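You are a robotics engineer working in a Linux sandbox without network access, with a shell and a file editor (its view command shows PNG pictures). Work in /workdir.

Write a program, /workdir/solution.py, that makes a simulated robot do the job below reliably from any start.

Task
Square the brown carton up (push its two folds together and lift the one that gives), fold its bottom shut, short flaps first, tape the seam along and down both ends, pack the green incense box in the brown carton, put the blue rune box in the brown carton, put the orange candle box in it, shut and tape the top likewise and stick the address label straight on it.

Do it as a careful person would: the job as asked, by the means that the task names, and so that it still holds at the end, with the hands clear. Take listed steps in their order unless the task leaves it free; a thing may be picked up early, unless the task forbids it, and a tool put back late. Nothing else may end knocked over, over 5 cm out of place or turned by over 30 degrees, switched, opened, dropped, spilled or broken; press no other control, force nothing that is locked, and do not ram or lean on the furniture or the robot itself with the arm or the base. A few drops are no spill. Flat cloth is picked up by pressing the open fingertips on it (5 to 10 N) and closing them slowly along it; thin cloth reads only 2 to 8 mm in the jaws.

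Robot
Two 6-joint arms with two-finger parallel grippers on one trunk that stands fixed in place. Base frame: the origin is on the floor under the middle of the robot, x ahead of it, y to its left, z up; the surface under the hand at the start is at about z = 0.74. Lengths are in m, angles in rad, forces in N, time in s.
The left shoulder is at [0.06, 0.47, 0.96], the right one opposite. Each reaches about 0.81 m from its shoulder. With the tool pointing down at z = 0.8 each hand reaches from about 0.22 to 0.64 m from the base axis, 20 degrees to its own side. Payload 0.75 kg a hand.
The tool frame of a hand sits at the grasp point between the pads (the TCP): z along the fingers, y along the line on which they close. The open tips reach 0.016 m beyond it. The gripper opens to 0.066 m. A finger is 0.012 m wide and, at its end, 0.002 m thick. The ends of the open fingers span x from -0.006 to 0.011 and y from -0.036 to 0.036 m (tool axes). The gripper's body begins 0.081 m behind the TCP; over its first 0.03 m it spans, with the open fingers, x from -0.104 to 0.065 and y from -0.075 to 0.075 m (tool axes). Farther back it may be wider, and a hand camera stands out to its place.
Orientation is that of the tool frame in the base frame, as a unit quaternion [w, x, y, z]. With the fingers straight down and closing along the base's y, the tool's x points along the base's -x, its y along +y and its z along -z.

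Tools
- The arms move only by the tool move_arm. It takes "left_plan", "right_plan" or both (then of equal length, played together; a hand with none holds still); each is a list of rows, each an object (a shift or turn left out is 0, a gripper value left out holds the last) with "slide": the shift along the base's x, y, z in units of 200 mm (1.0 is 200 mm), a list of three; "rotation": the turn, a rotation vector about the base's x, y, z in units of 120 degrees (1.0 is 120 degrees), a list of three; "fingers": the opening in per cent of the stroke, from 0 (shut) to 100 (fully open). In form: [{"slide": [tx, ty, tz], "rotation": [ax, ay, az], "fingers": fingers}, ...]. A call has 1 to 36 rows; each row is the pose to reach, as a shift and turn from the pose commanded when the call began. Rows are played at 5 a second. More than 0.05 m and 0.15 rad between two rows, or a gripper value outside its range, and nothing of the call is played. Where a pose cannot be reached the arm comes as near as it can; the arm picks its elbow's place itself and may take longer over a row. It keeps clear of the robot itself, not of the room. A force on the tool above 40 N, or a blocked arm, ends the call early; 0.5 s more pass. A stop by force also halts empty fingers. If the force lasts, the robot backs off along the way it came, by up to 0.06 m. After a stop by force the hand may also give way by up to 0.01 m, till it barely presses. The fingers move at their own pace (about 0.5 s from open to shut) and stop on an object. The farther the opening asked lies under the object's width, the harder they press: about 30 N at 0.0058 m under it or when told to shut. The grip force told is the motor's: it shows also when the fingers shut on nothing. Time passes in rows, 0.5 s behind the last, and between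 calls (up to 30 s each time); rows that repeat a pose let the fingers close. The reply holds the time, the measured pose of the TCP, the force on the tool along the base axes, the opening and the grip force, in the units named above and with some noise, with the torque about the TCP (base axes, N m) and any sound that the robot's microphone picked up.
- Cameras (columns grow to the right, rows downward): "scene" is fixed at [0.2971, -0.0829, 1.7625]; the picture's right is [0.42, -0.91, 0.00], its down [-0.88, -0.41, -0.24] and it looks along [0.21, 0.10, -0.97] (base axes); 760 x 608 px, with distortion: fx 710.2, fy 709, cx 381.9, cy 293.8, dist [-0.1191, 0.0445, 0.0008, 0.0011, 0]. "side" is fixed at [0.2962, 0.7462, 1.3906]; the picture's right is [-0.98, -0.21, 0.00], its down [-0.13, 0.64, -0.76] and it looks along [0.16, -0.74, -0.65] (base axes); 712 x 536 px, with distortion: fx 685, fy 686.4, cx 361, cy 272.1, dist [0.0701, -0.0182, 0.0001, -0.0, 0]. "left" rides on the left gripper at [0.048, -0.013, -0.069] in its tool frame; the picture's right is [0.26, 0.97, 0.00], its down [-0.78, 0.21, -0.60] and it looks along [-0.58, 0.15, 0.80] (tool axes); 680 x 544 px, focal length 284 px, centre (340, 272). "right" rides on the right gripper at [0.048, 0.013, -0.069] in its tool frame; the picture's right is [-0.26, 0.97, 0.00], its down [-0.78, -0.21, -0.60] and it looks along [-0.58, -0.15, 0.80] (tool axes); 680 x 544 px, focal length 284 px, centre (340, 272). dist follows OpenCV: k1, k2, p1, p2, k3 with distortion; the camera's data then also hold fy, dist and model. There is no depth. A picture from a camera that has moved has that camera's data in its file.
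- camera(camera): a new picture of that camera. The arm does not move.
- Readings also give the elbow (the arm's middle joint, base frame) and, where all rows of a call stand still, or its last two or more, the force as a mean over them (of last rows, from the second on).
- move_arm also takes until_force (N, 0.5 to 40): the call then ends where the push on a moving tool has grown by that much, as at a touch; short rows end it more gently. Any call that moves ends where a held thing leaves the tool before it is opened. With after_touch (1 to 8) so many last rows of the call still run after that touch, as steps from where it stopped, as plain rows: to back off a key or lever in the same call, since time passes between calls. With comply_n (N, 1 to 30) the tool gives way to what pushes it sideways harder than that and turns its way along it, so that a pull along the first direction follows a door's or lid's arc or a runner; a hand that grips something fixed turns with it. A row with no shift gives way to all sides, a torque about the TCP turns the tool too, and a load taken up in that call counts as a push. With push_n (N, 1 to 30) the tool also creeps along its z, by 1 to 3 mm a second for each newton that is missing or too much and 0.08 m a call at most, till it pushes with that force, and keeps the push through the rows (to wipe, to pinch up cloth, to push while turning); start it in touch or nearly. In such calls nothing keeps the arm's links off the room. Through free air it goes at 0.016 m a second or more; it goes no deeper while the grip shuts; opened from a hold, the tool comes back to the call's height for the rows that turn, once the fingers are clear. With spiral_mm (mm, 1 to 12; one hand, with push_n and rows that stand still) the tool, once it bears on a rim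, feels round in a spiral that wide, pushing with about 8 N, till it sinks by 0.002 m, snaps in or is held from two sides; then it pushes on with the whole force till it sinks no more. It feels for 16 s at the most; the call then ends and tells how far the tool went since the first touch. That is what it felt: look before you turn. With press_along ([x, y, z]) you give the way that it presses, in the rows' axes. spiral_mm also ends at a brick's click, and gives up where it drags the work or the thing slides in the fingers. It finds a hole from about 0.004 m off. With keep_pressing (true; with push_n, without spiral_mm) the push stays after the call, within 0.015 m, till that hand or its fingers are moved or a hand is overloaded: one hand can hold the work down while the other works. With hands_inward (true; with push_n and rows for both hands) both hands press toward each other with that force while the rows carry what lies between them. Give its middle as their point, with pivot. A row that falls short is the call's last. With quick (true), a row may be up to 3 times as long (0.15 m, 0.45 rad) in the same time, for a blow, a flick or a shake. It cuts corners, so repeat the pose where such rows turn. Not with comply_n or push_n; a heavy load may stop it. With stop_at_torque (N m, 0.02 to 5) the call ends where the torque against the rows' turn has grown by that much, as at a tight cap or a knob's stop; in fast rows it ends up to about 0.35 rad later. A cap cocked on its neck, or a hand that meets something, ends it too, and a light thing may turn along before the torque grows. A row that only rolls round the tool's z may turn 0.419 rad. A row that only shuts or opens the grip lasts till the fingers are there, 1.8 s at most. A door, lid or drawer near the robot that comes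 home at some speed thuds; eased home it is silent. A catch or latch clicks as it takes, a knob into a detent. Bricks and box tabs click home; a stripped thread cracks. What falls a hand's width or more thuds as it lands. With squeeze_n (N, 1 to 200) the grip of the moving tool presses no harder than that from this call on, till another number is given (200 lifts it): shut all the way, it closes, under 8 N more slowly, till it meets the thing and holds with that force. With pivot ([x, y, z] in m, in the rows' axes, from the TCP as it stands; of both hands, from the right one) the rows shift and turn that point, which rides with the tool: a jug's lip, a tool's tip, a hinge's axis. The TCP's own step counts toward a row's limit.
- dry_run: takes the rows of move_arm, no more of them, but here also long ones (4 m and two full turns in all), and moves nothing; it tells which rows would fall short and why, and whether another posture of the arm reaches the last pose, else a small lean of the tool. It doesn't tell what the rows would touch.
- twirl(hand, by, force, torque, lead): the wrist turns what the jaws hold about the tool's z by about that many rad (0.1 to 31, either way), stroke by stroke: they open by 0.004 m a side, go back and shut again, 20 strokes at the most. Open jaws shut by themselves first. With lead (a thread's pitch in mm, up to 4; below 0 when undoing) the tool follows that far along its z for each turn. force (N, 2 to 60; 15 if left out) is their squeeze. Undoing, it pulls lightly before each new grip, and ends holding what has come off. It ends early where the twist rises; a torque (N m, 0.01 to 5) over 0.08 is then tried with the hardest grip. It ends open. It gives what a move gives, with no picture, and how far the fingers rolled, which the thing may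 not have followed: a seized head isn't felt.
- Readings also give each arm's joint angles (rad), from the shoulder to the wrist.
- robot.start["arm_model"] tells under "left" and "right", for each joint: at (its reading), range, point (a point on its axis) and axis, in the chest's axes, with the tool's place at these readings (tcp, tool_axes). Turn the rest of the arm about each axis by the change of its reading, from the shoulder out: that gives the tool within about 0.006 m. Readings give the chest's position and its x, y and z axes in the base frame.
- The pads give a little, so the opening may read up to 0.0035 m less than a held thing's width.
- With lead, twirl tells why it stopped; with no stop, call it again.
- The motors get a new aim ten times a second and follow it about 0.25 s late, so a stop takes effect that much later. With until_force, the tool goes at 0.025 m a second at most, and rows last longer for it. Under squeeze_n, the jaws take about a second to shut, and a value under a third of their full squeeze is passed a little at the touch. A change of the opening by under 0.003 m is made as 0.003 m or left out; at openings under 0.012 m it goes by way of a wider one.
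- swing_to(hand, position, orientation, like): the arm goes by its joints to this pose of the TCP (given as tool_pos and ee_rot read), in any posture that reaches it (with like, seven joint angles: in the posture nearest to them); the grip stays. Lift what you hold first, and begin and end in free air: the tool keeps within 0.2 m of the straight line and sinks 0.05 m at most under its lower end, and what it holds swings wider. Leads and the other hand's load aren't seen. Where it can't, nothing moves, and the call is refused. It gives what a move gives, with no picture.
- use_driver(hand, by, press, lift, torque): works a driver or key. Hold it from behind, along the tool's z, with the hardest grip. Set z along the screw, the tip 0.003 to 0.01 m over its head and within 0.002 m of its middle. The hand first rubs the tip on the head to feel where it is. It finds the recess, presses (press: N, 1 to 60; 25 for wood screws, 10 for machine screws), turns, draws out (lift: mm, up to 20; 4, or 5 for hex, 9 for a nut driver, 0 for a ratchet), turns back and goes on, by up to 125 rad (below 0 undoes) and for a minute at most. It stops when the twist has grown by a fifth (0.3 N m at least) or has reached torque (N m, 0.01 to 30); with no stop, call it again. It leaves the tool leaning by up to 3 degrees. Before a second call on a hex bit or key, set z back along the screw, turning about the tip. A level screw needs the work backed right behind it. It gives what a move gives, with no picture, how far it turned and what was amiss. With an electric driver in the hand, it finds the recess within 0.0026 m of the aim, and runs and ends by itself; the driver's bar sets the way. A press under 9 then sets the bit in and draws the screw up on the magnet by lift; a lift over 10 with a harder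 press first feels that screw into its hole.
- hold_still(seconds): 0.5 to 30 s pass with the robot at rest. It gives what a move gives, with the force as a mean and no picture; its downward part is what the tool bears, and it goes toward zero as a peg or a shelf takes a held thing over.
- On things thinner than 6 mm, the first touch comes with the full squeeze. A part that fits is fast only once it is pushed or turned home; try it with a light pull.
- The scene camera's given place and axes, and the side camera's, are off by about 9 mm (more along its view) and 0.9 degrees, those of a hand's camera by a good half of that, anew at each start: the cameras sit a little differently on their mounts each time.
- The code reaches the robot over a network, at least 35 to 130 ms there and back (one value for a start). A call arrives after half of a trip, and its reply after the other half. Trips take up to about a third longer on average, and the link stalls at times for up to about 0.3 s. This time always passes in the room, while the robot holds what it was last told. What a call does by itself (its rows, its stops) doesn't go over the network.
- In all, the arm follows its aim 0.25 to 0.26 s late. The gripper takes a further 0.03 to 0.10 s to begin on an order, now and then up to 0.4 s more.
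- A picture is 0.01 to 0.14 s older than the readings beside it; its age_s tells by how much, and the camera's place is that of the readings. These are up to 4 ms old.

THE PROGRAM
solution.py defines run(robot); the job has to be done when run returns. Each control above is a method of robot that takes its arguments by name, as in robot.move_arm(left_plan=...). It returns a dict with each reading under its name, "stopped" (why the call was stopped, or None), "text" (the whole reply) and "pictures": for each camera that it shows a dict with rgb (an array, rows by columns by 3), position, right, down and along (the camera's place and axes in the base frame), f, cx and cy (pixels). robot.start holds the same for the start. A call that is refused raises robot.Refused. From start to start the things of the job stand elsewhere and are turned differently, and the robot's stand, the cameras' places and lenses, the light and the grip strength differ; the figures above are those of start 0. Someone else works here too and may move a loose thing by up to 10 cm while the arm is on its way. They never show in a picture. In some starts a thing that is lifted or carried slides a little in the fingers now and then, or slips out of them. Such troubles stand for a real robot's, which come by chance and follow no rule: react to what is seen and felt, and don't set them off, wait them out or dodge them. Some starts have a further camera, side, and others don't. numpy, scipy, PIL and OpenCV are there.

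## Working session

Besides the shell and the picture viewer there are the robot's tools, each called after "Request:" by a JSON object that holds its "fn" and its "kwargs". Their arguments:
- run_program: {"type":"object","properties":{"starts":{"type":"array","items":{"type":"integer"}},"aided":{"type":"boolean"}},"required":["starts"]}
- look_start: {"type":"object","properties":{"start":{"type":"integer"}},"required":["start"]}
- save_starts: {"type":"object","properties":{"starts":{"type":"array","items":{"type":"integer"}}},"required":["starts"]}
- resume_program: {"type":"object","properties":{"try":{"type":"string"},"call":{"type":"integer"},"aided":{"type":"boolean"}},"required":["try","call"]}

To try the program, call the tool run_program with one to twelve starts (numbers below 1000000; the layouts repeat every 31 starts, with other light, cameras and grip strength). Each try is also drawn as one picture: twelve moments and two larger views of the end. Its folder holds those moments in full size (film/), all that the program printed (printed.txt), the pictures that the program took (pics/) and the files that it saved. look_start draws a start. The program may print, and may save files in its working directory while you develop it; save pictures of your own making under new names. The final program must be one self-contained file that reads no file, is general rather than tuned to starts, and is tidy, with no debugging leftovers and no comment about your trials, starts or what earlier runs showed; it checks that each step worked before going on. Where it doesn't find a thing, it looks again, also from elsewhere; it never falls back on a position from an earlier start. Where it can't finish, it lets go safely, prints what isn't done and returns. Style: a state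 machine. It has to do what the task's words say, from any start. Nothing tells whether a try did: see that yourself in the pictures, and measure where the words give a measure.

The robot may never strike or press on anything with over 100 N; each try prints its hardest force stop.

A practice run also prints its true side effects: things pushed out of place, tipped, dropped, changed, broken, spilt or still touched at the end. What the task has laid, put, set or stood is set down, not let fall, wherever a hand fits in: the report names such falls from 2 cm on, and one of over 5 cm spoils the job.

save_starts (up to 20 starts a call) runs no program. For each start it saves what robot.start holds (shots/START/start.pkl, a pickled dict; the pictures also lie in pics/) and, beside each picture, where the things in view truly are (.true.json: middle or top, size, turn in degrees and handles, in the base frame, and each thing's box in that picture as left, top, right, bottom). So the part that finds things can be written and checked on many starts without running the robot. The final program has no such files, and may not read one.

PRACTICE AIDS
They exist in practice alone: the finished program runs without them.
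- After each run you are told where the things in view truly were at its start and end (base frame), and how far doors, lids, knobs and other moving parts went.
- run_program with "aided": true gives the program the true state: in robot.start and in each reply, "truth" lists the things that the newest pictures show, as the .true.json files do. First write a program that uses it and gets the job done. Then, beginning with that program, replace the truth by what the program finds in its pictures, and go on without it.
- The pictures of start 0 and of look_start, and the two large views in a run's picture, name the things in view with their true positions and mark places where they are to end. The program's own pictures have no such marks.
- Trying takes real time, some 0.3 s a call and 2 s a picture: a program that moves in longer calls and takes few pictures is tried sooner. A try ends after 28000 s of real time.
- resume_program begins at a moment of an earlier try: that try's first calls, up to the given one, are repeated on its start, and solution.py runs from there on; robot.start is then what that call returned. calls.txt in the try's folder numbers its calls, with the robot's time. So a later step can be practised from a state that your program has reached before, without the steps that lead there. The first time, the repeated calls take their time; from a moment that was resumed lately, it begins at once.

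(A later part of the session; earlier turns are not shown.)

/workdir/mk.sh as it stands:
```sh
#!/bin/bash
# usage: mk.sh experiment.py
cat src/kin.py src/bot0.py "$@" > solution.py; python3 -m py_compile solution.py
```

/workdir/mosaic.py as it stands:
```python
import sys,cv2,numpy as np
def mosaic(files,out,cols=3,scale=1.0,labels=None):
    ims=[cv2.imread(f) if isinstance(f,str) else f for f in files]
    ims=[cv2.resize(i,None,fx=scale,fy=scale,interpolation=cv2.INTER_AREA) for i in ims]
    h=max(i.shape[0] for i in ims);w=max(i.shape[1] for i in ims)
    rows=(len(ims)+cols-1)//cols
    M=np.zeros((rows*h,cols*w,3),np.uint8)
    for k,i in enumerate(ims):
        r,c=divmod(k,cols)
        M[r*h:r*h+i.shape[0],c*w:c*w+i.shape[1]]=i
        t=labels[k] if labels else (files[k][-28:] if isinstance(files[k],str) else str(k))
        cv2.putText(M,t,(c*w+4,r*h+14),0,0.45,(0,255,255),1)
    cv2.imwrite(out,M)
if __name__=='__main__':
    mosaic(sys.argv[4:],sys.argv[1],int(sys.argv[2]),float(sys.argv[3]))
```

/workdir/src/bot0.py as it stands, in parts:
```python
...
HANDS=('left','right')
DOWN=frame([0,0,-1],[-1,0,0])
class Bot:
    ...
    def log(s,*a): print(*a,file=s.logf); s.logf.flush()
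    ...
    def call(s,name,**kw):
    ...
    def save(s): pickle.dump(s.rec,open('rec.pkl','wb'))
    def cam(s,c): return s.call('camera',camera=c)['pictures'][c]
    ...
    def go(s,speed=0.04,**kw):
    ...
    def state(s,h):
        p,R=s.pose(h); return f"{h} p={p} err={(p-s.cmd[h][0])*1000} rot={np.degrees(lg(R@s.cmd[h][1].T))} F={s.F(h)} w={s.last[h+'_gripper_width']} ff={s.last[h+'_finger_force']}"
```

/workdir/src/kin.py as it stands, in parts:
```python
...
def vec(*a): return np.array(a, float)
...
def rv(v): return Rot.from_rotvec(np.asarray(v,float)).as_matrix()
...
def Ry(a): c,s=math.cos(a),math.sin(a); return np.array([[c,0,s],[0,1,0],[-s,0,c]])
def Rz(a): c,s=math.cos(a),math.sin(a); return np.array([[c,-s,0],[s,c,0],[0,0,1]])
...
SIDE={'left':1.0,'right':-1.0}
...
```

View /workdir/v/m.png

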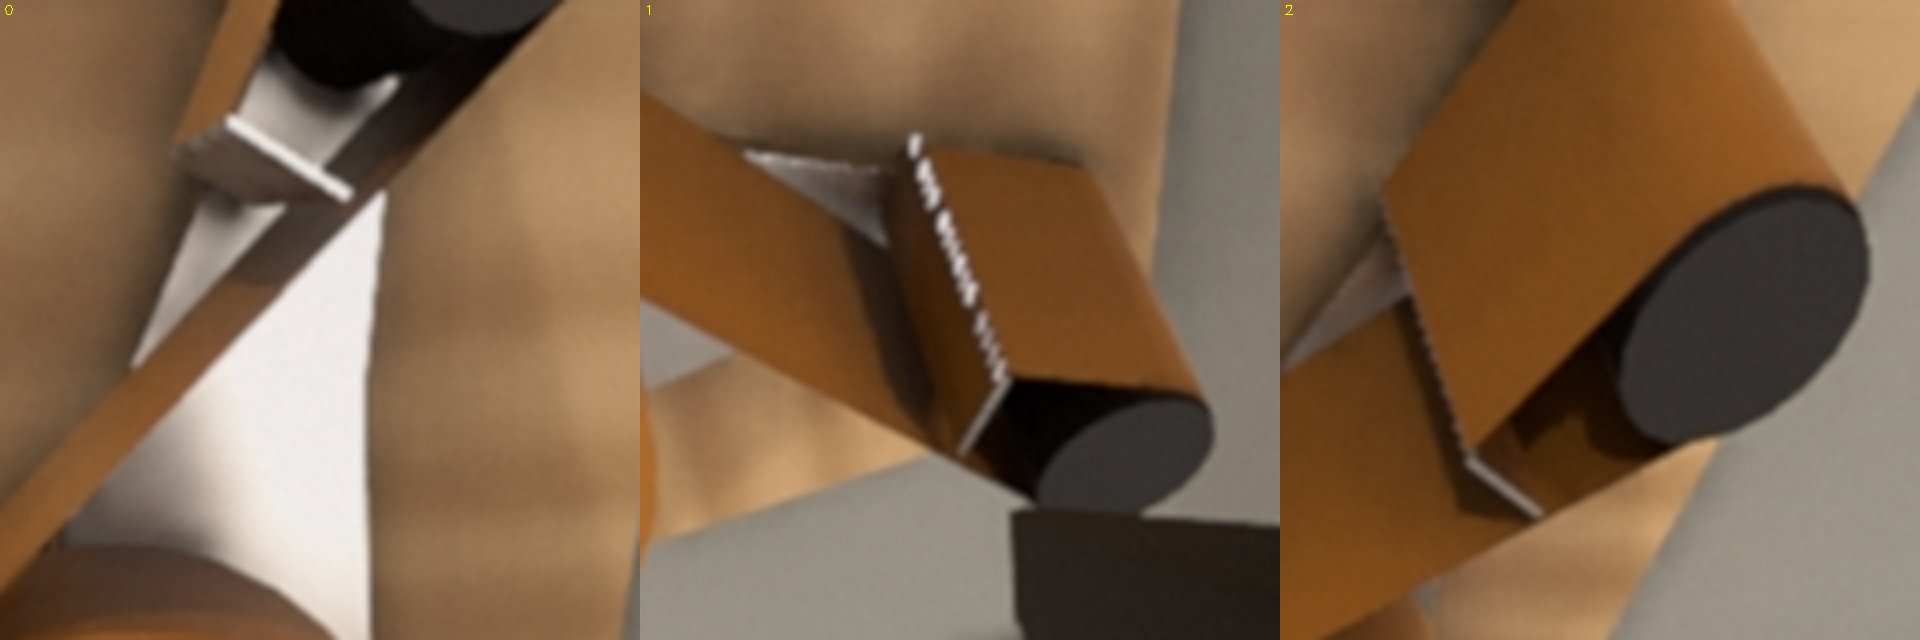

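```bash
cd /workdir; cat > src/cam0.py <<'E'
import cv2
class Cam:
    def __init__(s,d):
        s.rgb=d.get('rgb'); s.pos=np.array(d['position'],float)
        u,_,v=np.linalg.svd(np.column_stack([d['right'],d['down'],d['along']])); s.R=u@v
        s.fx=d['f']; s.fy=d.get('fy',d['f']); s.cx=d['cx']; s.cy=d['cy']; s.dist=np.array(d.get('dist',[0]*5),float)
    def proj(s,P):
        c=(np.asarray(P,float)-s.pos)@s.R
        zz=np.maximum(c[...,2],1e-3)
        x,y=c[...,0]/zz,c[...,1]/zz
        k1,k2,p1,p2,k3=s.dist; r=x*x+y*y; g=1+r*(k1+r*(k2+r*k3))
        return np.stack([s.fx*(x*g+2*p1*x*y+p2*(r+2*x*x))+s.cx, s.fy*(y*g+p1*(r+2*y*y)+2*p2*x*y)+s.cy],-1)
    def ray(s,uv):
        uv=np.asarray(uv,float); K=np.array([[s.fx,0,s.cx],[0,s.fy,s.cy],[0,0,1]])
        n=cv2.undistortPoints(uv.reshape(-1,1,2),K,s.dist).reshape(uv.shape)
        return np.concatenate([n,np.ones(n.shape[:-1]+(1,))],-1)@s.R.T
    def at(s,uv,z):
        d=s.ray(uv); return s.pos+d*((z-s.pos[2])/d[...,2])[...,None]
    def rect(s,o,a,b,w,h,res):
        """picture of the plane through o; a to the right, b up"""
        u=(np.arange(w)-w/2)*res; v=(h/2-np.arange(h))*res
        P=o+u[None,:,None]*a+v[:,None,None]*b
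        m=s.proj(P).astype(np.float32)
        return cv2.remap(s.rgb,m[...,0],m[...,1],cv2.INTER_CUBIC)
E
cat > lib.py <<'E'
import json,glob,pickle,sys,os
exec(open('/workdir/src/kin.py').read()); exec(open('/workdir/src/cam0.py').read())
from mosaic import mosaic
def load(f):
    d=json.load(open(f[:-4]+'.json')); d['rgb']=cv2.imread(f)[...,::-1].copy(); return Cam(d)
def truth(s):
    th={}
    for f in glob.glob(f'/workdir/shots/{s}/pics/*.true.json'):
        for t in json.load(open(f))['things']: th[t['name']]=t
    return th
def grid(im,res,step=0.02):
    im=im.copy(); h,w=im.shape[:2]; k=step/res
    for i in range(-40,41):
        x=int(round(w/2+i*k)); y=int(round(h/2-i*k))
        ov=im.copy(); cv2.line(ov,(x,0),(x,h),(0,255,255),1); cv2.line(ov,(0,y),(w,y),(0,255,255),1); im=cv2.addWeighted(ov,0.3,im,0.7,0)
        cv2.putText(im,str(int(round(i*step*1000))),(x+1,h-4),0,0.35,(255,255,0),1); cv2.putText(im,str(int(round(i*step*1000))),(2,y-1),0,0.35,(255,255,0),1)
    return im
E
python3 - <<'E'
from lib import *
from scipy.optimize import least_squares
# circle-fit of camera pose using board corners is not available; use scene views
out=[]
for f,c,yaw in [('runs/003_start6/pics/000_scene.png',[0.569,-0.523],27),('shots/27/pics/000_scene.png',[0.583,-0.442],85)]:
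    C=load(f); R=Rz(math.radians(yaw))
    for z in(0.804,0.751):
        out.append(grid(C.rect(vec(*c,z),R[:,0],R[:,1],950,500,0.0004),0.0004)[...,::-1])
mosaic(out,'v/m.png',2)
E
```

```text
(no output)
```

View /workdir/v/m.png

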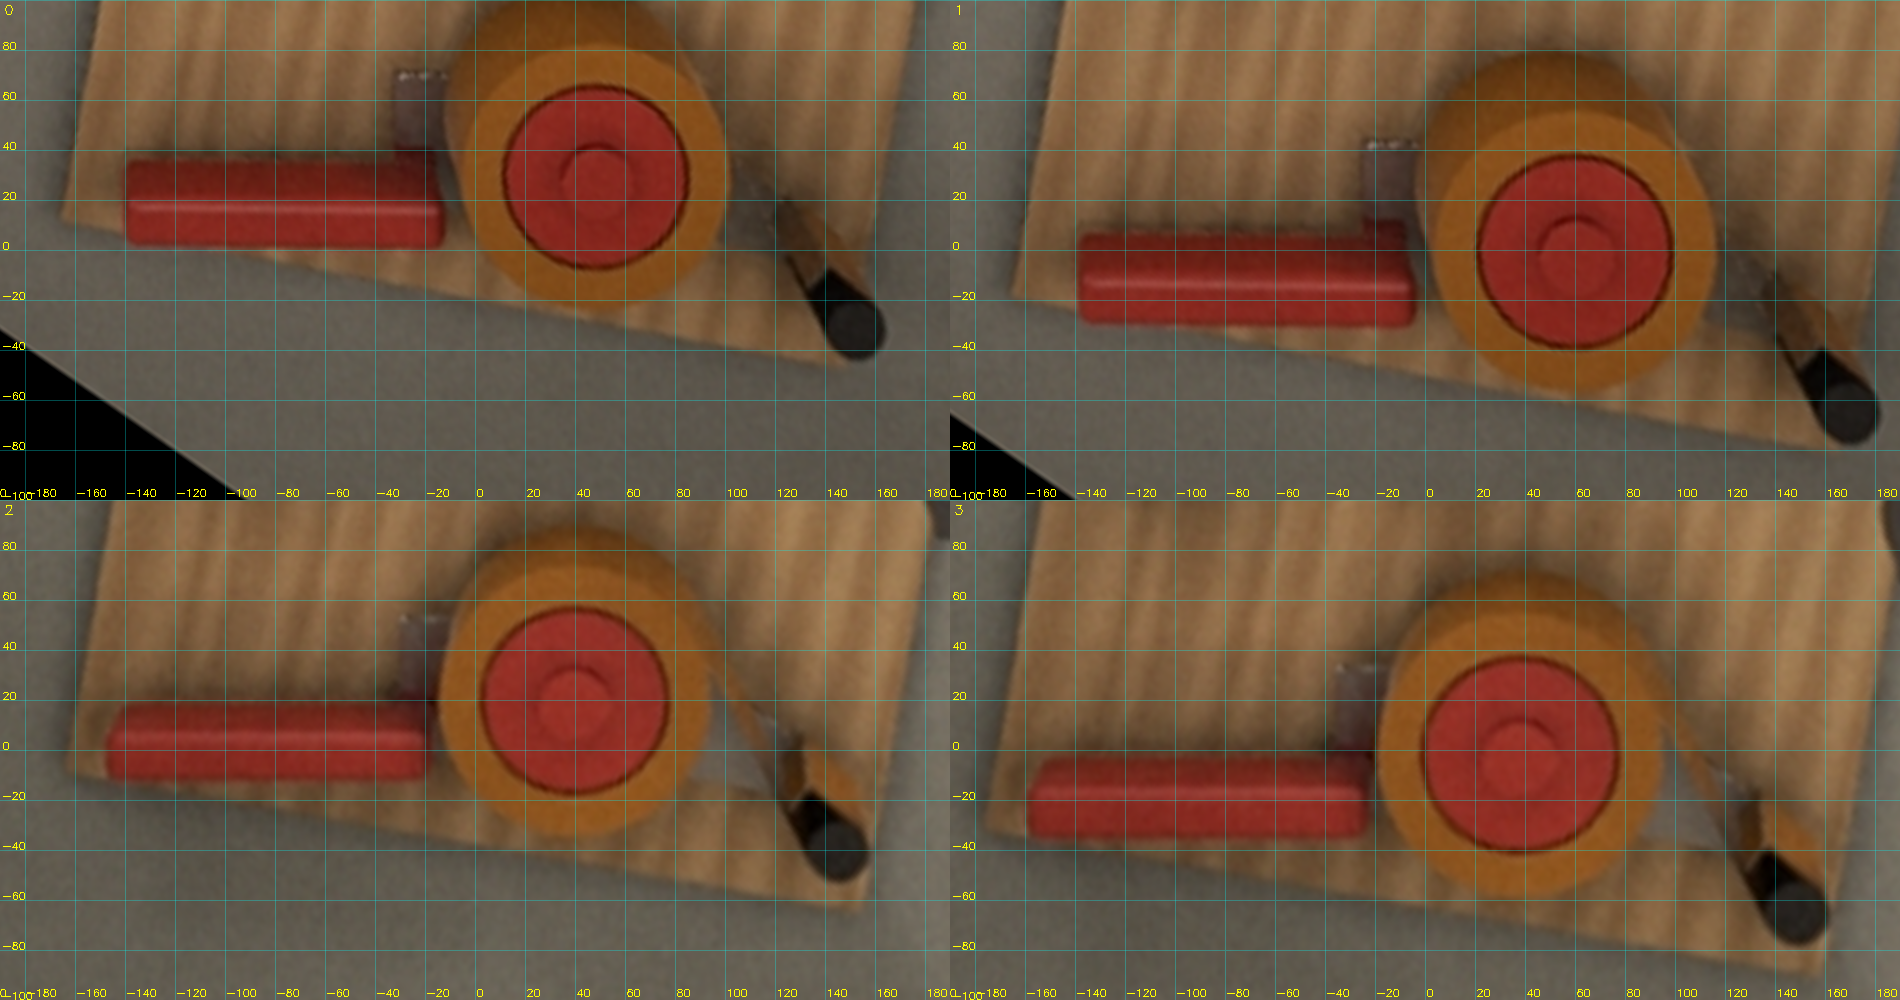

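```bash
cd /workdir; cat >> src/bot0.py <<'E'
D=math.radians
def ori(az,tilt,roll=0): return Rz(D(az))@Ry(-D(tilt))@DOWN@Rz(D(roll))
def tip(p,R,f=None): return (np.asarray(p,float)-R[:,2]*0.016,R,f)
def cart(b):
    T=b.truth; s=''
    if 'brown carton' in T: t=T['brown carton']; s+=f"C {t['centre']} yaw {t['yaw']} tilt {t['tilt']} "
    live={t['name'] for t in b.last.get('truth',[])}
    for n,t in T.items():
        if 'now' in t: s+=''.join(w[0] for w in n.split()[2:])+('=' if n in live else '~')+str(int(t['now']))+' '
    return s
E
cat > ex/e3.py <<'E'
def run(robot):
    b=Bot(robot)
    x=0.465; yl=0.145; yp=-0.075; yr=-0.225
    RL=ori(-90,0); RR=ori(90,0)
    b.go(left=tip([x,yl+0.025,0.85],RL,0),right=tip([x,yr-0.025,0.85],RR,0))
    for z in (0.76,0.75,0.745,0.74,0.735,0.73,0.725,0.72):
        b.go(left=tip([x,yl+0.025,z],RL,0),right=tip([x,yr-0.025,z],RR,0),speed=0.02)
        b.log(z,b.state('left')); b.log('   ',b.state('right'))
    b.go(left=tip([x,yl+0.025,0.733],RL,0),right=tip([x,yr-0.025,0.733],RR,0))
    b.cam('left');b.cam('right')
    for d in (0.01,0.005,0.0,-0.005):
        b.go(left=tip([x,yl+d,0.733],RL,0),right=tip([x,yr-d,0.733],RR,0),speed=0.005)
        b.log(d,b.state('left')); b.log('   ',b.state('right'));b.log(cart(b))
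    b.cam('side')
    for th in (10,20,35,50,70,90,100):
        sh=0.1*min(1,th/70)
        r=0.14; zz=0.733+0.11*math.sin(D(th))
        b.go(left=tip([x,yl-0.005-sh,0.733],ori(-90,52*min(1,th/70)),0),right=tip([x,yp-sh-r*math.cos(D(th))-0.004,zz],ori(90,30*min(1,th/70)),0),speed=0.008)
        b.cam('side')
        b.log(th,b.state('left')); b.log('   ',b.state('right'));b.log(cart(b))
    b.go(right=(b.cmd['right'][0]+[0,-0.1,0],b.cmd['right'][1]),speed=0.01)
    b.cam('side');b.cam('scene'); b.call('hold_still',seconds=1);b.log(cart(b)); b.call('hold_still',seconds=10);b.log(cart(b))
    b.save()
E
./mk.sh ex/e3.py; cat > last.sh <<'E'
#!/bin/bash
ls -d /workdir/runs/* | tail -${1:-1} | head -1
E
chmod +x last.sh
```

```text
(no output)
```

Request:
{"fn": "run_program", "kwargs": {"starts": [6], "aided": true}}

```text
start 6: the program ran to its end; ended at 40 s after 36 calls; force stops 1, the hardest at 40 N; side effects: order carton left is still touched; picture: runs/005_start6/film.png
truly, at the start (base frame, m): brown carton middle [0.465, 0.035, 0.742], turned -90.0 degrees; green incense box middle [0.488, 0.293, 0.762], turned -78.0 degrees; brown carton inside top [0.42, 0.035, 0.818], turned -90.0 degrees; blue rune box middle [0.417, -0.432, 0.765], turned -78.0 degrees; orange candle box middle [0.508, -0.388, 0.774], turned -67.0 degrees; address label middle [0.622, 0.315, 0.824], turned -81.0 degrees; brown carton back bottom flap middle [0.376, -0.115, 0.751], turned to 0.0 degrees (shut 90.0, open 0.0); brown carton left bottom flap middle [0.38, 0.07, 0.748], turned to 0.0 degrees (shut 90.0, open 0.0); brown carton front bottom flap middle [0.376, 0.035, 0.742], turned to 0.0 degrees (shut 90.0, open 0.0); brown carton back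 wall middle [0.465, -0.115, 0.751], turned to 178.0 degrees (shut 90.0, open 0.0); brown carton left wall middle [0.465, 0.07, 0.748], turned to 2.0 degrees (shut 90.0, open 0.0); brown carton left top flap middle [0.55, 0.07, 0.748], turned to 0.0 degrees (shut 90.0, open 0.0); brown carton back top flap middle [0.554, -0.115, 0.751], turned to 0.0 degrees (shut 90.0, open 0.0); brown carton front top flap middle [0.554, 0.035, 0.742], turned to 0.0 degrees (shut 90.0, open 0.0); order board middle [0.587, 0.309, 0.744], turned -81.0 degrees
truly, at the end (base frame, m): brown carton middle [0.47, -0.063, 0.742], turned -91.0 degrees; green incense box middle [0.488, 0.293, 0.762], turned -78.0 degrees; brown carton inside top [0.425, -0.062, 0.818], turned -91.0 degrees; blue rune box middle [0.42, -0.436, 0.765], turned -80.0 degrees; orange candle box middle [0.512, -0.395, 0.774], turned -68.0 degrees; address label middle [0.622, 0.315, 0.824], turned -81.0 degrees; brown carton left wall middle [0.471, -0.028, 0.748], turned to 2.0 degrees (shut 90.0, open 0.0); brown carton back wall middle [0.466, -0.213, 0.751], turned to 178.0 degrees (shut 90.0, open 0.0); brown carton left top flap middle [0.555, -0.03, 0.748], turned to 0.0 degrees (shut 90.0, open 0.0); brown carton left bottom flap middle [0.386, -0.026, 0.748], turned to 0.0 degrees (shut 90.0, open 0.0); brown carton back bottom flap middle [0.377, -0.211, 0.751], turned to 0.0 degrees (shut 90.0, open 0.0); brown carton back top flap middle [0.555, -0.215, 0.751], turned to 0.0 degrees (shut 90.0, open 0.0); brown carton front top flap middle [0.558, -0.065, 0.742], turned to 0.1 degrees (shut 90.0, open 0.0); brown carton front bottom flap middle [0.381, -0.061, 0.742], turned to 0.1 degrees (shut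 90.0, open 0.0); tape gun board middle [0.554, -0.472, 0.744], turned -74.0 degrees; order board middle [0.587, 0.309, 0.744], turned -81.0 degrees
truly, parts that move: brown carton back bottom flap turns from 90 (shut) to 0 (open) degrees: 0 at the start, 0 to 0 on the way, 0 at the end; brown carton left bottom flap turns from 90 (shut) to 0 (open) degrees: 0 at the start, 0 to 0 on the way, 0 at the end; brown carton front bottom flap turns from 90 (shut) to 0 (open) degrees: 0 at the start, 0 to 0.1 on the way, 0.1 at the end; brown carton back wall turns from 90 (shut) to 0 (open) degrees: 178 at the start, 178 to 178 on the way, 178 at the end; brown carton left wall turns from 90 (shut) to 0 (open) degrees: 2 at the start, 2 to 2.1 on the way, 2 at the end; brown carton left top flap turns from 90 (shut) to 0 (open) degrees: 0 at the start, 0 to 0 on the way, 0 at the end; brown carton back top flap turns from 90 (shut) to 0 (open) degrees: 0 at the start, 0 to 0 on the way, 0 at the end; brown carton front top flap turns from 90 (shut) to 0 (open) degrees: 0 at the start, 0 to 0.1 on the way, 0.1 at the end
```

```bash
cd /workdir; d=$(./last.sh); cat $d/log.txt | cut -c1-200; python3 mosaic.py v/m.png 4 0.65 $(ls $d/pics/*.png | grep -v 000_ | head -12)
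```

```text
0.76 left p=[0.462  0.1696 0.7812] err=[-3.  -0.4  5.2] rot=[-0.4052  1.7017  0.1621] F=[ 0.4 -1.1  2.9] w=0.0 ff=25.6
    right p=[ 0.4638 -0.2483  0.7808] err=[-1.2  1.7  4.8] rot=[ 0.4052  1.7017 -0.1621] F=[1.  1.4 2.8] w=0.0 ff=25.7
0.75 left p=[0.4619 0.1697 0.7713] err=[-3.1 -0.3  5.3] rot=[-0.4859  1.6196  0.081 ] F=[ 0.2 -1.9  1.9] w=0.0 ff=25.4
    right p=[ 0.4628 -0.2487  0.7704] err=[-2.2  1.3  4.4] rot=[ 0.4052  1.7017 -0.1621] F=[0.7 1.5 3.8] w=0.0 ff=25.7
0.745 left p=[0.462  0.17   0.7657] err=[-3.   0.   4.7] rot=[-0.4052  1.7017  0.1621] F=[-0.5 -1.8  3.3] w=0.0 ff=25.5
    right p=[ 0.4632 -0.2488  0.7655] err=[-1.8  1.2  4.5] rot=[ 0.4052  1.5397 -0.1621] F=[1.1 1.8 2.4] w=0.0 ff=26.2
0.74 left p=[0.4622 0.17   0.7606] err=[-2.8  0.   4.6] rot=[-0.4862  1.6207  0.1621] F=[ 0.5 -0.6  2.1] w=0.0 ff=25.3
    right p=[ 0.4624 -0.2491  0.7598] err=[-2.6  0.9  3.8] rot=[ 0.3241  1.7827 -0.1621] F=[-0.8  1.1  1.5] w=0.0 ff=25.6
0.735 left p=[0.4621 0.1702 0.7572] err=[-2.9  0.2  6.2] rot=[-0.4052  1.7017  0.1621] F=[-1.5  0.6  7.5] w=0.0 ff=25.0
    right p=[ 0.4629 -0.2491  0.7561] err=[-2.1  0.9  5.1] rot=[ 0.4052  1.5397 -0.1621] F=[-0.2  0.   6.4] w=0.0 ff=25.8
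0.73 left p=[0.4623 0.1702 0.757 ] err=[-2.7  0.2 11. ] rot=[-0.4862  1.6207  0.1621] F=[-3.9  2.7 13.3] w=0.0 ff=25.1
    right p=[ 0.4631 -0.2491  0.7559] err=[-1.9  0.9  9.9] rot=[ 0.4862  1.6207 -0.1621] F=[-4.6 -1.9 14.3] w=0.0 ff=26.4
0.725 left p=[0.4625 0.1702 0.7569] err=[-2.5  0.2 15.9] rot=[-0.4862  1.6207  0.1621] F=[-6.5  4.4 18.2] w=0.0 ff=25.7
    right p=[ 0.4633 -0.2492  0.7557] err=[-1.7  0.8 14.7] rot=[ 0.4862  1.6207 -0.1621] F=[-7.8 -3.3 20.7] w=0.0 ff=25.7
0.72 left p=[0.4627 0.1703 0.757 ] err=[-2.3  0.3 21. ] rot=[-0.4862  1.4586  0.1621] F=[-15.4  10.8  26.2] w=0.0 ff=25.0
    right p=[ 0.4638 -0.2491  0.7554] err=[-1.2  0.9 19.4] rot=[ 0.5672  1.5397 -0.1621] F=[-10.8  -5.4  28.5] w=0.0 ff=25.3
0.01 left p=[0.4624 0.1696 0.7571] err=[-2.6 14.6  8.1] rot=[0.4861 2.7548 0.6482] F=[-15.9  14.7  15.6] w=0.0 ff=25.4
    right p=[ 0.4635 -0.2487  0.7558] err=[ -1.5 -13.7   6.8] rot=[-0.081   2.1878 -0.6482] F=[-12.3 -10.7  14.9] w=0.0 ff=25.5
C [0.465, 0.035, 0.742] yaw -90.0 tilt 0 bbf=0 lbf=0 fbf=0 bw=178 lw=2 ltf=0 btf=0 ftf=0 rbf=0 rtf=0 
0.005 left p=[0.4641 0.1679 0.7571] err=[-0.9 17.9  8.1] rot=[0.7292 2.8357 0.9723] F=[-15.7  16.   17.2] w=0.0 ff=25.0
    right p=[ 0.4636 -0.2486  0.7558] err=[ -1.4 -18.6   6.8] rot=[-0.4051  2.5118 -0.9723] F=[-13.9 -12.2  14.7] w=0.0 ff=25.8
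C [0.465, 0.035, 0.742] yaw -90.0 tilt 0 bbf=0 lbf=0 fbf=0 bw=178 lw=2 ltf=0 btf=0 ftf=0 rbf=0 rtf=0 
0.0 left p=[0.4666 0.1646 0.7569] err=[ 1.6 19.6  7.9] rot=[0.8919 2.6756 1.2162] F=[-16.   17.   19.5] w=0.0 ff=24.8
    right p=[ 0.4635 -0.2481  0.7557] err=[ -1.5 -23.1   6.7] rot=[-0.7292  2.8357 -1.4583] F=[-16.6 -16.5  18.1] w=0.0 ff=26.1
C [0.465, 0.035, 0.742] yaw -90.0 tilt 0 bbf=0 lbf=0 fbf=0 bw=178 lw=2 ltf=0 btf=0 ftf=0 rbf=0 rtf=0 
-0.005 left p=[0.4685 0.1617 0.7569] err=[ 3.5 21.7  7.9] rot=[0.8102 2.5927 1.4584] F=[-14.4  17.1  17.2] w=0.0 ff=25.3
    right p=[ 0.4651 -0.2457  0.7559] err=[  0.1 -25.7   6.9] rot=[-0.9729  2.7566 -1.5404] F=[-15.  -17.2  18.7] w=0.0 ff=25.3
C [0.465, 0.035, 0.742] yaw -90.0 tilt 0 bbf=0 lbf=0 fbf=0 bw=178 lw=2 ltf=0 btf=0 ftf=0 rbf=0 rtf=0 
10 left p=[0.4717 0.1519 0.7586] err=[ 6.7    24.1171  9.7343] rot=[1.5091 2.7733 1.444 ] F=[-3.8  9.9 21. ] w=0.0 ff=25.5
    right p=[ 0.4596 -0.2347  0.7598] err=[-5.4    -2.3455 -8.2566] rot=[-0.3134  2.6753  0.019 ] F=[ 8.3  3.8 -4.5] w=0.0 ff=25.3
C [0.465, 0.035, 0.742] yaw -90.0 tilt 0 bbf=0 lbf=0 fbf=0 bw=178 lw=2 ltf=0 btf=0 ftf=0 rbf=0 rtf=0 
20 left p=[0.469  0.1135 0.7613] err=[ 4.     -2.0311 12.8349] rot=[-1.0708  0.5343  0.3388] F=[ 4.8 -3.2 10.1] w=0.0 ff=25.1
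    right p=[ 0.4596 -0.2421  0.7792] err=[-5.4    -0.5869 -7.2435] rot=[-0.2154  2.679   0.0382] F=[ 7.7  4.2 -5.2] w=0.0 ff=25.8
C [0.467, -0.007, 0.742] yaw -92.0 tilt 0 bbf=0 lbf=0 fbf=0 bw=178 lw=2 ltf=0 btf=0 ftf=0 rbf=0 rtf=0 
35 left p=[0.4727 0.1125 0.7634] err=[ 7.7    15.4861 16.0193] rot=[-0.0865  1.8593  0.4859] F=[-8.  14.3 27.6] w=0.0 ff=24.7
    right p=[ 0.4603 -0.2484  0.8043] err=[-4.7    -0.5776 -7.2482] rot=[0.034  2.693  0.0277] F=[ 8.1  4.1 -4. ] w=0.0 ff=25.6
C [0.467, -0.011, 0.742] yaw -92.0 tilt 0 bbf=0 lbf=0 fbf=0 bw=178 lw=2 ltf=0 btf=0 ftf=0 rbf=0 rtf=0 
50 left p=[0.4747 0.0858 0.7644] err=[ 9.7     7.5677 18.6459] rot=[-1.3416  0.7436  0.1776] F=[-5.  10.1 20.2] w=0.0 ff=25.3
    right p=[ 0.4613 -0.2457  0.8257] err=[-3.7     0.5643 -6.4589] rot=[0.0149 2.6128 0.5768] F=[ 7.6  5.1 -3.7] w=0.0 ff=25.6
C [0.465, -0.041, 0.742] yaw -91.0 tilt 0 bbf=0 lbf=0 fbf=0 bw=178 lw=2 ltf=0 btf=0 ftf=0 rbf=0 rtf=0 
26 STOP stopped in row 3 (left hand): the force on the tool passed its limit at 40 N (the readings are from after the stop); the commanded pose is now the measured one
70 left p=[0.4806 0.0836 0.765 ] err=[0. 0. 0.] rot=[0. 0. 0.] F=[ 4.4 -2.5 -1.1] w=0.0098 ff=0.1
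    right p=[ 0.4597 -0.2442  0.8318] err=[0. 0. 0.] rot=[0. 0. 0.] F=[-4.7 -2.9  1.3] w=0.0 ff=25.4
C [0.466, -0.044, 0.742] yaw -92.0 tilt 0 bbf=0 lbf=0 fbf=0 bw=178 lw=2 ltf=0 btf=0 ftf=0 rbf=0 rtf=0 
90 left p=[0.4855 0.0665 0.7654] err=[20.5    13.8918 22.5494] rot=[-1.2024 -1.107   1.9828] F=[-5.9 15.2 19.9] w=0.0 ff=0.1
    right p=[ 0.4645 -0.1889  0.8543] err=[-0.5    -1.9    -2.5564] rot=[-0.748  -0.0783 -0.021 ] F=[-6.4 -3.9  0.8] w=0.0 ff=25.4
C [0.469, -0.062, 0.742] yaw -92.0 tilt 0 bbf=0 lbf=0 fbf=0 bw=178 lw=2 ltf=0 btf=0 ftf=0 rbf=0 rtf=0 
100 left p=[0.4857 0.0664 0.7654] err=[20.7    13.7918 22.5494] rot=[-1.2749 -0.9628  2.0923] F=[-6.8 14.4 19.7] w=0.0 ff=0.0
    right p=[ 0.4646 -0.1636  0.8545] err=[-0.4    -0.9107 -0.6853] rot=[-0.4345 -0.1202  0.1355] F=[-6.9 -4.2  1. ] w=0.0 ff=25.5
C [0.469, -0.062, 0.742] yaw -92.0 tilt 0 bbf=0 lbf=0 fbf=0 bw=178 lw=2 ltf=0 btf=0 ftf=0 rbf=0 rtf=0 
C [0.469, -0.062, 0.742] yaw -92.0 tilt 0 bbf=0 lbf=0 fbf=0 bw=178 lw=2 ltf=0 btf=0 ftf=0 rbf=0 rtf=0 
C [0.47, -0.063, 0.742] yaw -91.0 tilt 0 bbf=0 lbf=0 fbf=0 bw=178 lw=2 ltf=0 btf=0 ftf=0 rbf=0 rtf=0 
```

View /workdir/v/m.png

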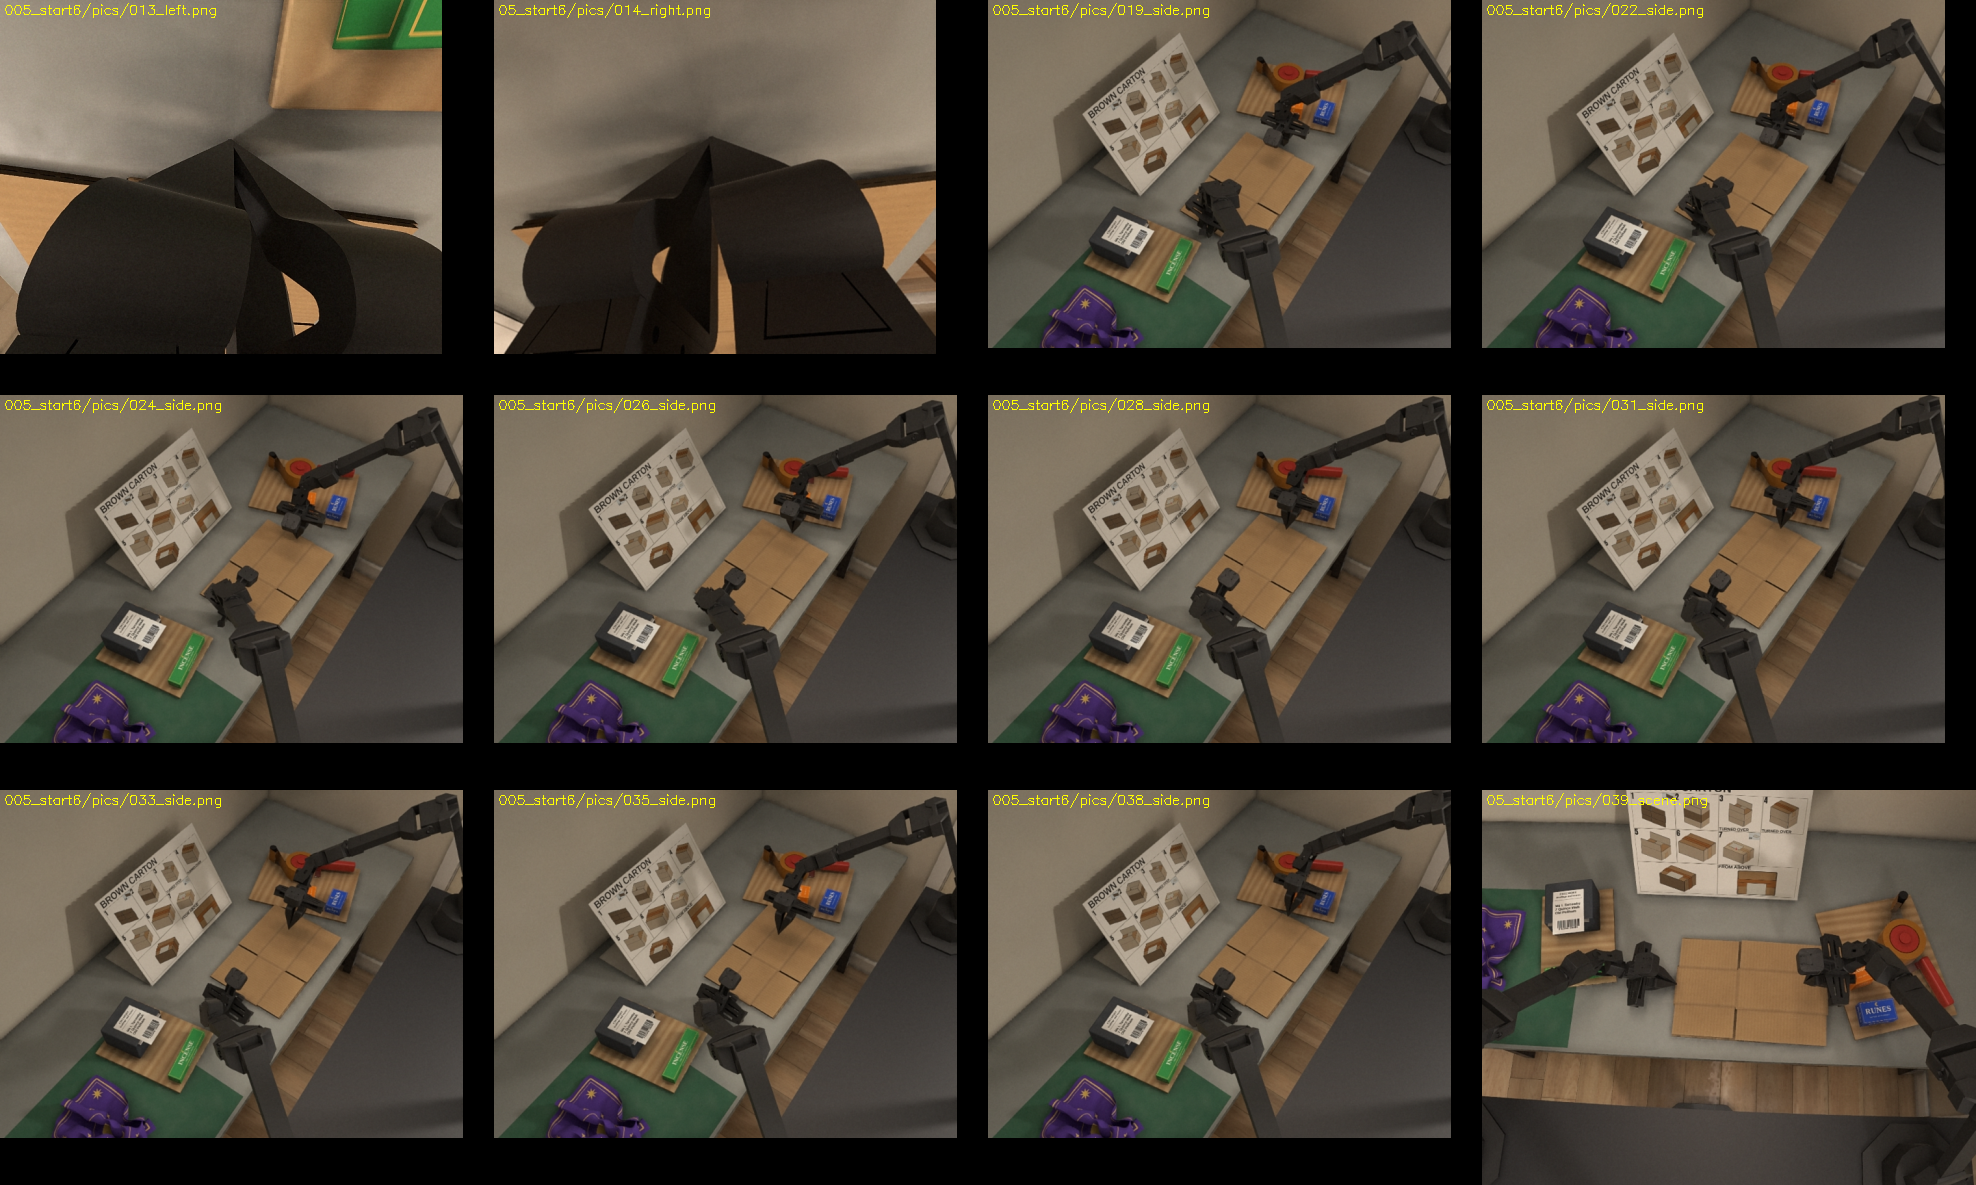

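```bash
cd /workdir; cat > ex/e4.py <<'E'
def run(robot):
    b=Bot(robot); rng=np.random.default_rng(1)
    b.go(left=([0.35,0.28,1.0],ori(-40,20)),right=([0.35,-0.28,1.0],ori(40,20)))
    for i in range(40):
        kw={}
        for h in HANDS:
            s=SIDE[h]
            if i%4==0: kw[h]=(vec(rng.uniform(0.3,0.5),s*rng.uniform(0.15,0.35),rng.uniform(0.92,1.05)),ori(-s*rng.uniform(10,70),rng.uniform(0,45),rng.uniform(-40,40)))
            else: kw[h]=(b.cmd[h][0]+rng.normal(0,0.015,3)*[1,1,0.7],rv(rng.normal(0,0.06,3))@b.cmd[h][1])
        b.go(speed=0.03 if i%2 else 0.008,**kw)
    b.save()
E
./mk.sh ex/e4.py
python3 - <<'E'
from lib import *
from scipy.optimize import least_squares
def corners(t):
    R=Rz(math.radians(t['yaw'])); s=np.array(t['size'])/2
    return np.array([t['centre']+R@(s*[a,b,c]) for a in(-1,1) for b in(-1,1) for c in(-1,1)])
for cam in('scene','left','right'):
  for s in range(14):
    C=load(f'shots/{s}/pics/000_{cam}.png'); H,W=C.rgb.shape[:2]
    T=[t for t in json.load(open(f'shots/{s}/pics/000_{cam}.true.json'))['things'] if 'box' in t]
    items=[]
    for t in T:
        if 'size' in t and t['name'] not in('brown carton','red tape gun'): items.append((corners(t),t['box']))
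        elif 'pivot' in t and 'wall' in t['name']: pass
    p0,R0=C.pos.copy(),C.R.copy()
    def res(x):
        C.pos=p0+x[:3]; C.R=rv(x[3:])@R0; r=[]
        for P,bx in items:
            uv=C.proj(P); m=np.r_[uv.min(0),uv.max(0)]
            for k in range(4):
                if 0<bx[k]<(W,H)[k%2]: r.append(m[k]-bx[k])
        return np.r_[r,x[:3]/0.012]
    o=least_squares(res,np.zeros(6),loss='soft_l1',f_scale=1)
    if len(o.fun)>12: print(cam,s,len(o.fun)-3,'dp',np.round(o.x[:3]*1000),'drot',np.round(np.degrees(o.x[3:]),1),'med res',round(np.median(abs(o.fun)),2))
E
```

```text
scene 0 24 dp [ 1. 11.  0.] drot [ 0.4  1.7 -0.1] med res 0.61
scene 1 20 dp [ 2. -8.  4.] drot [0.3 0.2 0.3] med res 0.37
scene 2 16 dp [3. 7. 1.] drot [-0.2  0.9  0.3] med res 0.34
scene 3 24 dp [ 4. -0. -5.] drot [-1.6  1.   0.4] med res 0.45
scene 4 24 dp [ 1. -8. 22.] drot [-0.2  0.9  0.1] med res 0.39
scene 5 24 dp [ 9. -9. 12.] drot [-0.8 -0.   0.5] med res 0.71
scene 6 20 dp [ -0. -10.   5.] drot [-0.7  0.4  0.5] med res 0.42
scene 7 24 dp [ 1.  3. 15.] drot [0.7 0.9 0.1] med res 0.62
scene 8 16 dp [-1. -2. -3.] drot [-0.6  0.1  0.5] med res 0.29
scene 9 16 dp [-1. -0. -6.] drot [0.1 0.5 0.2] med res 0.25
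scene 10 16 dp [-8. -7. 27.] drot [0.8 0.4 0.8] med res 0.3
scene 11 24 dp [-10.  -9.  -4.] drot [ 0.  -0.5  0.1] med res 0.43
scene 12 20 dp [ 4. -5. -8.] drot [ 0.5 -0.1 -0.2] med res 0.36
scene 13 24 dp [ 3.  4. -2.] drot [0.7 1.3 0.2] med res 0.36
left 0 16 dp [-32. -15. -17.] drot [ 3.7 -3.5 -3.5] med res 1.22
left 1 11 dp [-45.   7.   2.] drot [ 1.3  0.7 -3.1] med res 3.16
left 3 16 dp [-24. -24. -56.] drot [ 9.6 -7.9 -0.3] med res 2.03
left 4 16 dp [-13. -10. -22.] drot [ 5.4 -1.2 -0.3] med res 1.24
left 5 16 dp [-6.  6. -2.] drot [-0.1  2.   3.3] med res 0.57
left 6 12 dp [ 1. -1. -3.] drot [ 1.5 -2.8 -2.6] med res 0.23
left 7 15 dp [ -93.    9. -136.] drot [ 17.1 -14.5 -11.2] med res 5.38
left 10 12 dp [ 4.  9. -2.] drot [-0.5 -0.4 -2.5] med res 0.31
left 11 16 dp [-10.   8.   2.] drot [ 3.7 -3.4 -6. ] med res 0.64
left 12 12 dp [-10.  25.   7.] drot [-0.1  2.5 -7.1] med res 0.79
left 13 16 dp [ 1. 12. -0.] drot [ 1.7  0.9 -2. ] med res 0.41
right 0 14 dp [-154.  -41. -314.] drot [ -8.6 -57.1   2.9] med res 7.84
right 1 12 dp [-5. 41.  4.] drot [ 0.7 -7.  -6. ] med res 2.36
right 5 14 dp [   2. -122.   -0.] drot [7.7 2.7 5.4] med res 5.36
right 9 11 dp [  3.  12. -19.] drot [-2.3 -1.5  0.8] med res 1.41
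right 10 14 dp [ 14. -25.  -6.] drot [3.7 5.8 5.8] med res 1.47
right 11 11 dp [88. -6. 25.] drot [-1.5 24.6 10.9] med res 1.72
right 13 11 dp [-134.  -80. -142.] drot [ -1.4 -17.2   9.9] med res 6.84
```

Request:
{"fn": "run_program", "kwargs": {"starts": [6,13]}}

```text
start 6: the program ran to its end; ended at 73 s after 41 calls; force stops 0; side effects: none; picture: runs/006_start6/film.png
truly, at the start (base frame, m): brown carton middle [0.465, 0.035, 0.742], turned -90.0 degrees; green incense box middle [0.488, 0.293, 0.762], turned -78.0 degrees; brown carton inside top [0.42, 0.035, 0.818], turned -90.0 degrees; blue rune box middle [0.417, -0.432, 0.765], turned -78.0 degrees; orange candle box middle [0.508, -0.388, 0.774], turned -67.0 degrees; address label middle [0.622, 0.315, 0.824], turned -81.0 degrees; brown carton back bottom flap middle [0.376, -0.115, 0.751], turned to 0.0 degrees (shut 90.0, open 0.0); brown carton left bottom flap middle [0.38, 0.07, 0.748], turned to 0.0 degrees (shut 90.0, open 0.0); brown carton front bottom flap middle [0.376, 0.035, 0.742], turned to 0.0 degrees (shut 90.0, open 0.0); brown carton back wall middle [0.465, -0.115, 0.751], turned to 178.0 degrees (shut 90.0, open 0.0); brown carton left wall middle [0.465, 0.07, 0.748], turned to 2.0 degrees (shut 90.0, open 0.0); brown carton left top flap middle [0.55, 0.07, 0.748], turned to 0.0 degrees (shut 90.0, open 0.0); brown carton back top flap middle [0.554, -0.115, 0.751], turned to 0.0 degrees (shut 90.0, open 0.0); brown carton front top flap middle [0.554, 0.035, 0.742], turned to 0.0 degrees (shut 90.0, open 0.0); order board middle [0.587, 0.309, 0.744], turned -81.0 degrees
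truly, at the end (base frame, m): brown carton middle [0.465, 0.035, 0.742], turned -90.0 degrees; green incense box middle [0.488, 0.293, 0.762], turned -78.0 degrees; brown carton inside top [0.42, 0.035, 0.818], turned -90.0 degrees; blue rune box middle [0.417, -0.432, 0.765], turned -78.0 degrees; orange candle box middle [0.508, -0.388, 0.774], turned -67.0 degrees; address label middle [0.622, 0.315, 0.824], turned -81.0 degrees; brown carton left wall middle [0.465, 0.07, 0.748], turned to 2.0 degrees (shut 90.0, open 0.0); order board middle [0.587, 0.309, 0.744], turned -81.0 degrees; brown carton left top flap middle [0.55, 0.07, 0.748], turned to 0.0 degrees (shut 90.0, open 0.0); brown carton left bottom flap middle [0.38, 0.07, 0.748], turned to 0.0 degrees (shut 90.0, open 0.0); label feeder middle [0.647, 0.319, 0.786], turned -81.0 degrees; brown carton front top flap middle [0.554, 0.035, 0.742], turned to 0.0 degrees (shut 90.0, open 0.0); brown carton front bottom flap middle [0.376, 0.035, 0.742], turned to 0.0 degrees (shut 90.0, open 0.0); brown carton back wall middle [0.465, -0.115, 0.751], turned to 178.0 degrees (shut 90.0, open 0.0); brown carton back bottom flap middle [0.376, -0.115, 0.751], turned to 0.0 degrees (shut 90.0, open 0.0); brown carton back top flap middle [0.554, -0.115, 0.751], turned to 0.0 degrees (shut 90.0, open 0.0)
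truly, parts that move: brown carton back bottom flap turns from 90 (shut) to 0 (open) degrees: 0 at the start, 0 to 0 on the way, 0 at the end; brown carton left bottom flap turns from 90 (shut) to 0 (open) degrees: 0 at the start, 0 to 0 on the way, 0 at the end; brown carton front bottom flap turns from 90 (shut) to 0 (open) degrees: 0 at the start, 0 to 0 on the way, 0 at the end; brown carton back wall turns from 90 (shut) to 0 (open) degrees: 178 at the start, 178 to 178 on the way, 178 at the end; brown carton left wall turns from 90 (shut) to 0 (open) degrees: 2 at the start, 2 to 2 on the way, 2 at the end; brown carton left top flap turns from 90 (shut) to 0 (open) degrees: 0 at the start, 0 to 0 on the way, 0 at the end; brown carton back top flap turns from 90 (shut) to 0 (open) degrees: 0 at the start, 0 to 0 on the way, 0 at the end; brown carton front top flap turns from 90 (shut) to 0 (open) degrees: 0 at the start, 0 to 0 on the way, 0 at the end

start 13: the program ran to its end; ended at 73 s after 41 calls; force stops 0; side effects: none; picture: runs/006_start13/film.png
truly, at the start (base frame, m): green incense box middle [0.408, 0.453, 0.762], turned -174.0 degrees; brown carton inside top [0.42, 0.085, 0.818], turned -90.0 degrees; blue rune box middle [0.663, -0.45, 0.765], turned 102.0 degrees; orange candle box middle [0.572, -0.493, 0.774], turned 113.0 degrees; address label middle [0.416, 0.318, 0.824], turned -177.0 degrees; brown carton back bottom flap middle [0.376, -0.065, 0.751], turned to 0.0 degrees (shut 90.0, open 0.0); label feeder middle [0.418, 0.292, 0.786], turned -177.0 degrees; brown carton back wall middle [0.465, -0.065, 0.751], turned to 178.0 degrees (shut 90.0, open 0.0); brown carton left bottom flap middle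 [0.38, 0.12, 0.748], turned to 0.0 degrees (shut 90.0, open 0.0); brown carton front bottom flap middle [0.376, 0.085, 0.742], turned to 0.0 degrees (shut 90.0, open 0.0); brown carton left wall middle [0.465, 0.12, 0.748], turned to 2.0 degrees (shut 90.0, open 0.0); brown carton back top flap middle [0.554, -0.065, 0.751], turned to 0.0 degrees (shut 90.0, open 0.0); order board middle [0.414, 0.353, 0.744], turned -177.0 degrees; red tape gun middle [0.511, -0.359, 0.778], turned -153.0 degrees; brown carton left top flap middle [0.55, 0.12, 0.748], turned to 0.0 degrees (shut 90.0, open 0.0); brown carton front top flap middle [0.554, 0.085, 0.742], turned to 0.0 degrees (shut 90.0, open 0.0)
truly, at the end (base frame, m): green incense box middle [0.408, 0.453, 0.762], turned -174.0 degrees; brown carton inside top [0.42, 0.085, 0.818], turned -90.0 degrees; blue rune box middle [0.663, -0.45, 0.765], turned 102.0 degrees; orange candle box middle [0.572, -0.493, 0.774], turned 113.0 degrees; address label middle [0.416, 0.318, 0.824], turned -177.0 degrees; label feeder middle [0.418, 0.292, 0.786], turned -177.0 degrees; brown carton left wall middle [0.465, 0.12, 0.748], turned to 2.0 degrees (shut 90.0, open 0.0); brown carton left top flap middle [0.55, 0.12, 0.748], turned to 0.0 degrees (shut 90.0, open 0.0); brown carton left bottom flap middle [0.38, 0.12, 0.748], turned to 0.0 degrees (shut 90.0, open 0.0); brown carton front top flap middle [0.554, 0.085, 0.742], turned to 0.0 degrees (shut 90.0, open 0.0); order board middle [0.414, 0.353, 0.744], turned -177.0 degrees; brown carton front bottom flap middle [0.376, 0.085, 0.742], turned to 0.0 degrees (shut 90.0, open 0.0); brown carton back wall middle [0.465, -0.065, 0.751], turned to 178.0 degrees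 (shut 90.0, open 0.0); brown carton back bottom flap middle [0.376, -0.065, 0.751], turned to 0.0 degrees (shut 90.0, open 0.0); brown carton back top flap middle [0.554, -0.065, 0.751], turned to 0.0 degrees (shut 90.0, open 0.0); red tape gun middle [0.511, -0.359, 0.778], turned -153.0 degrees
truly, parts that move: brown carton back bottom flap turns from 90 (shut) to 0 (open) degrees: 0 at the start, 0 to 0 on the way, 0 at the end; brown carton back wall turns from 90 (shut) to 0 (open) degrees: 178 at the start, 178 to 178 on the way, 178 at the end; brown carton left bottom flap turns from 90 (shut) to 0 (open) degrees: 0 at the start, 0 to 0 on the way, 0 at the end; brown carton front bottom flap turns from 90 (shut) to 0 (open) degrees: 0 at the start, 0 to 0 on the way, 0 at the end; brown carton left wall turns from 90 (shut) to 0 (open) degrees: 2 at the start, 2 to 2 on the way, 2 at the end; brown carton back top flap turns from 90 (shut) to 0 (open) degrees: 0 at the start, 0 to 0 on the way, 0 at the end; brown carton left top flap turns from 90 (shut) to 0 (open) degrees: 0 at the start, 0 to 0 on the way, 0 at the end; brown carton front top flap turns from 90 (shut) to 0 (open) degrees: 0 at the start, 0 to 0 on the way, 0 at the end
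```

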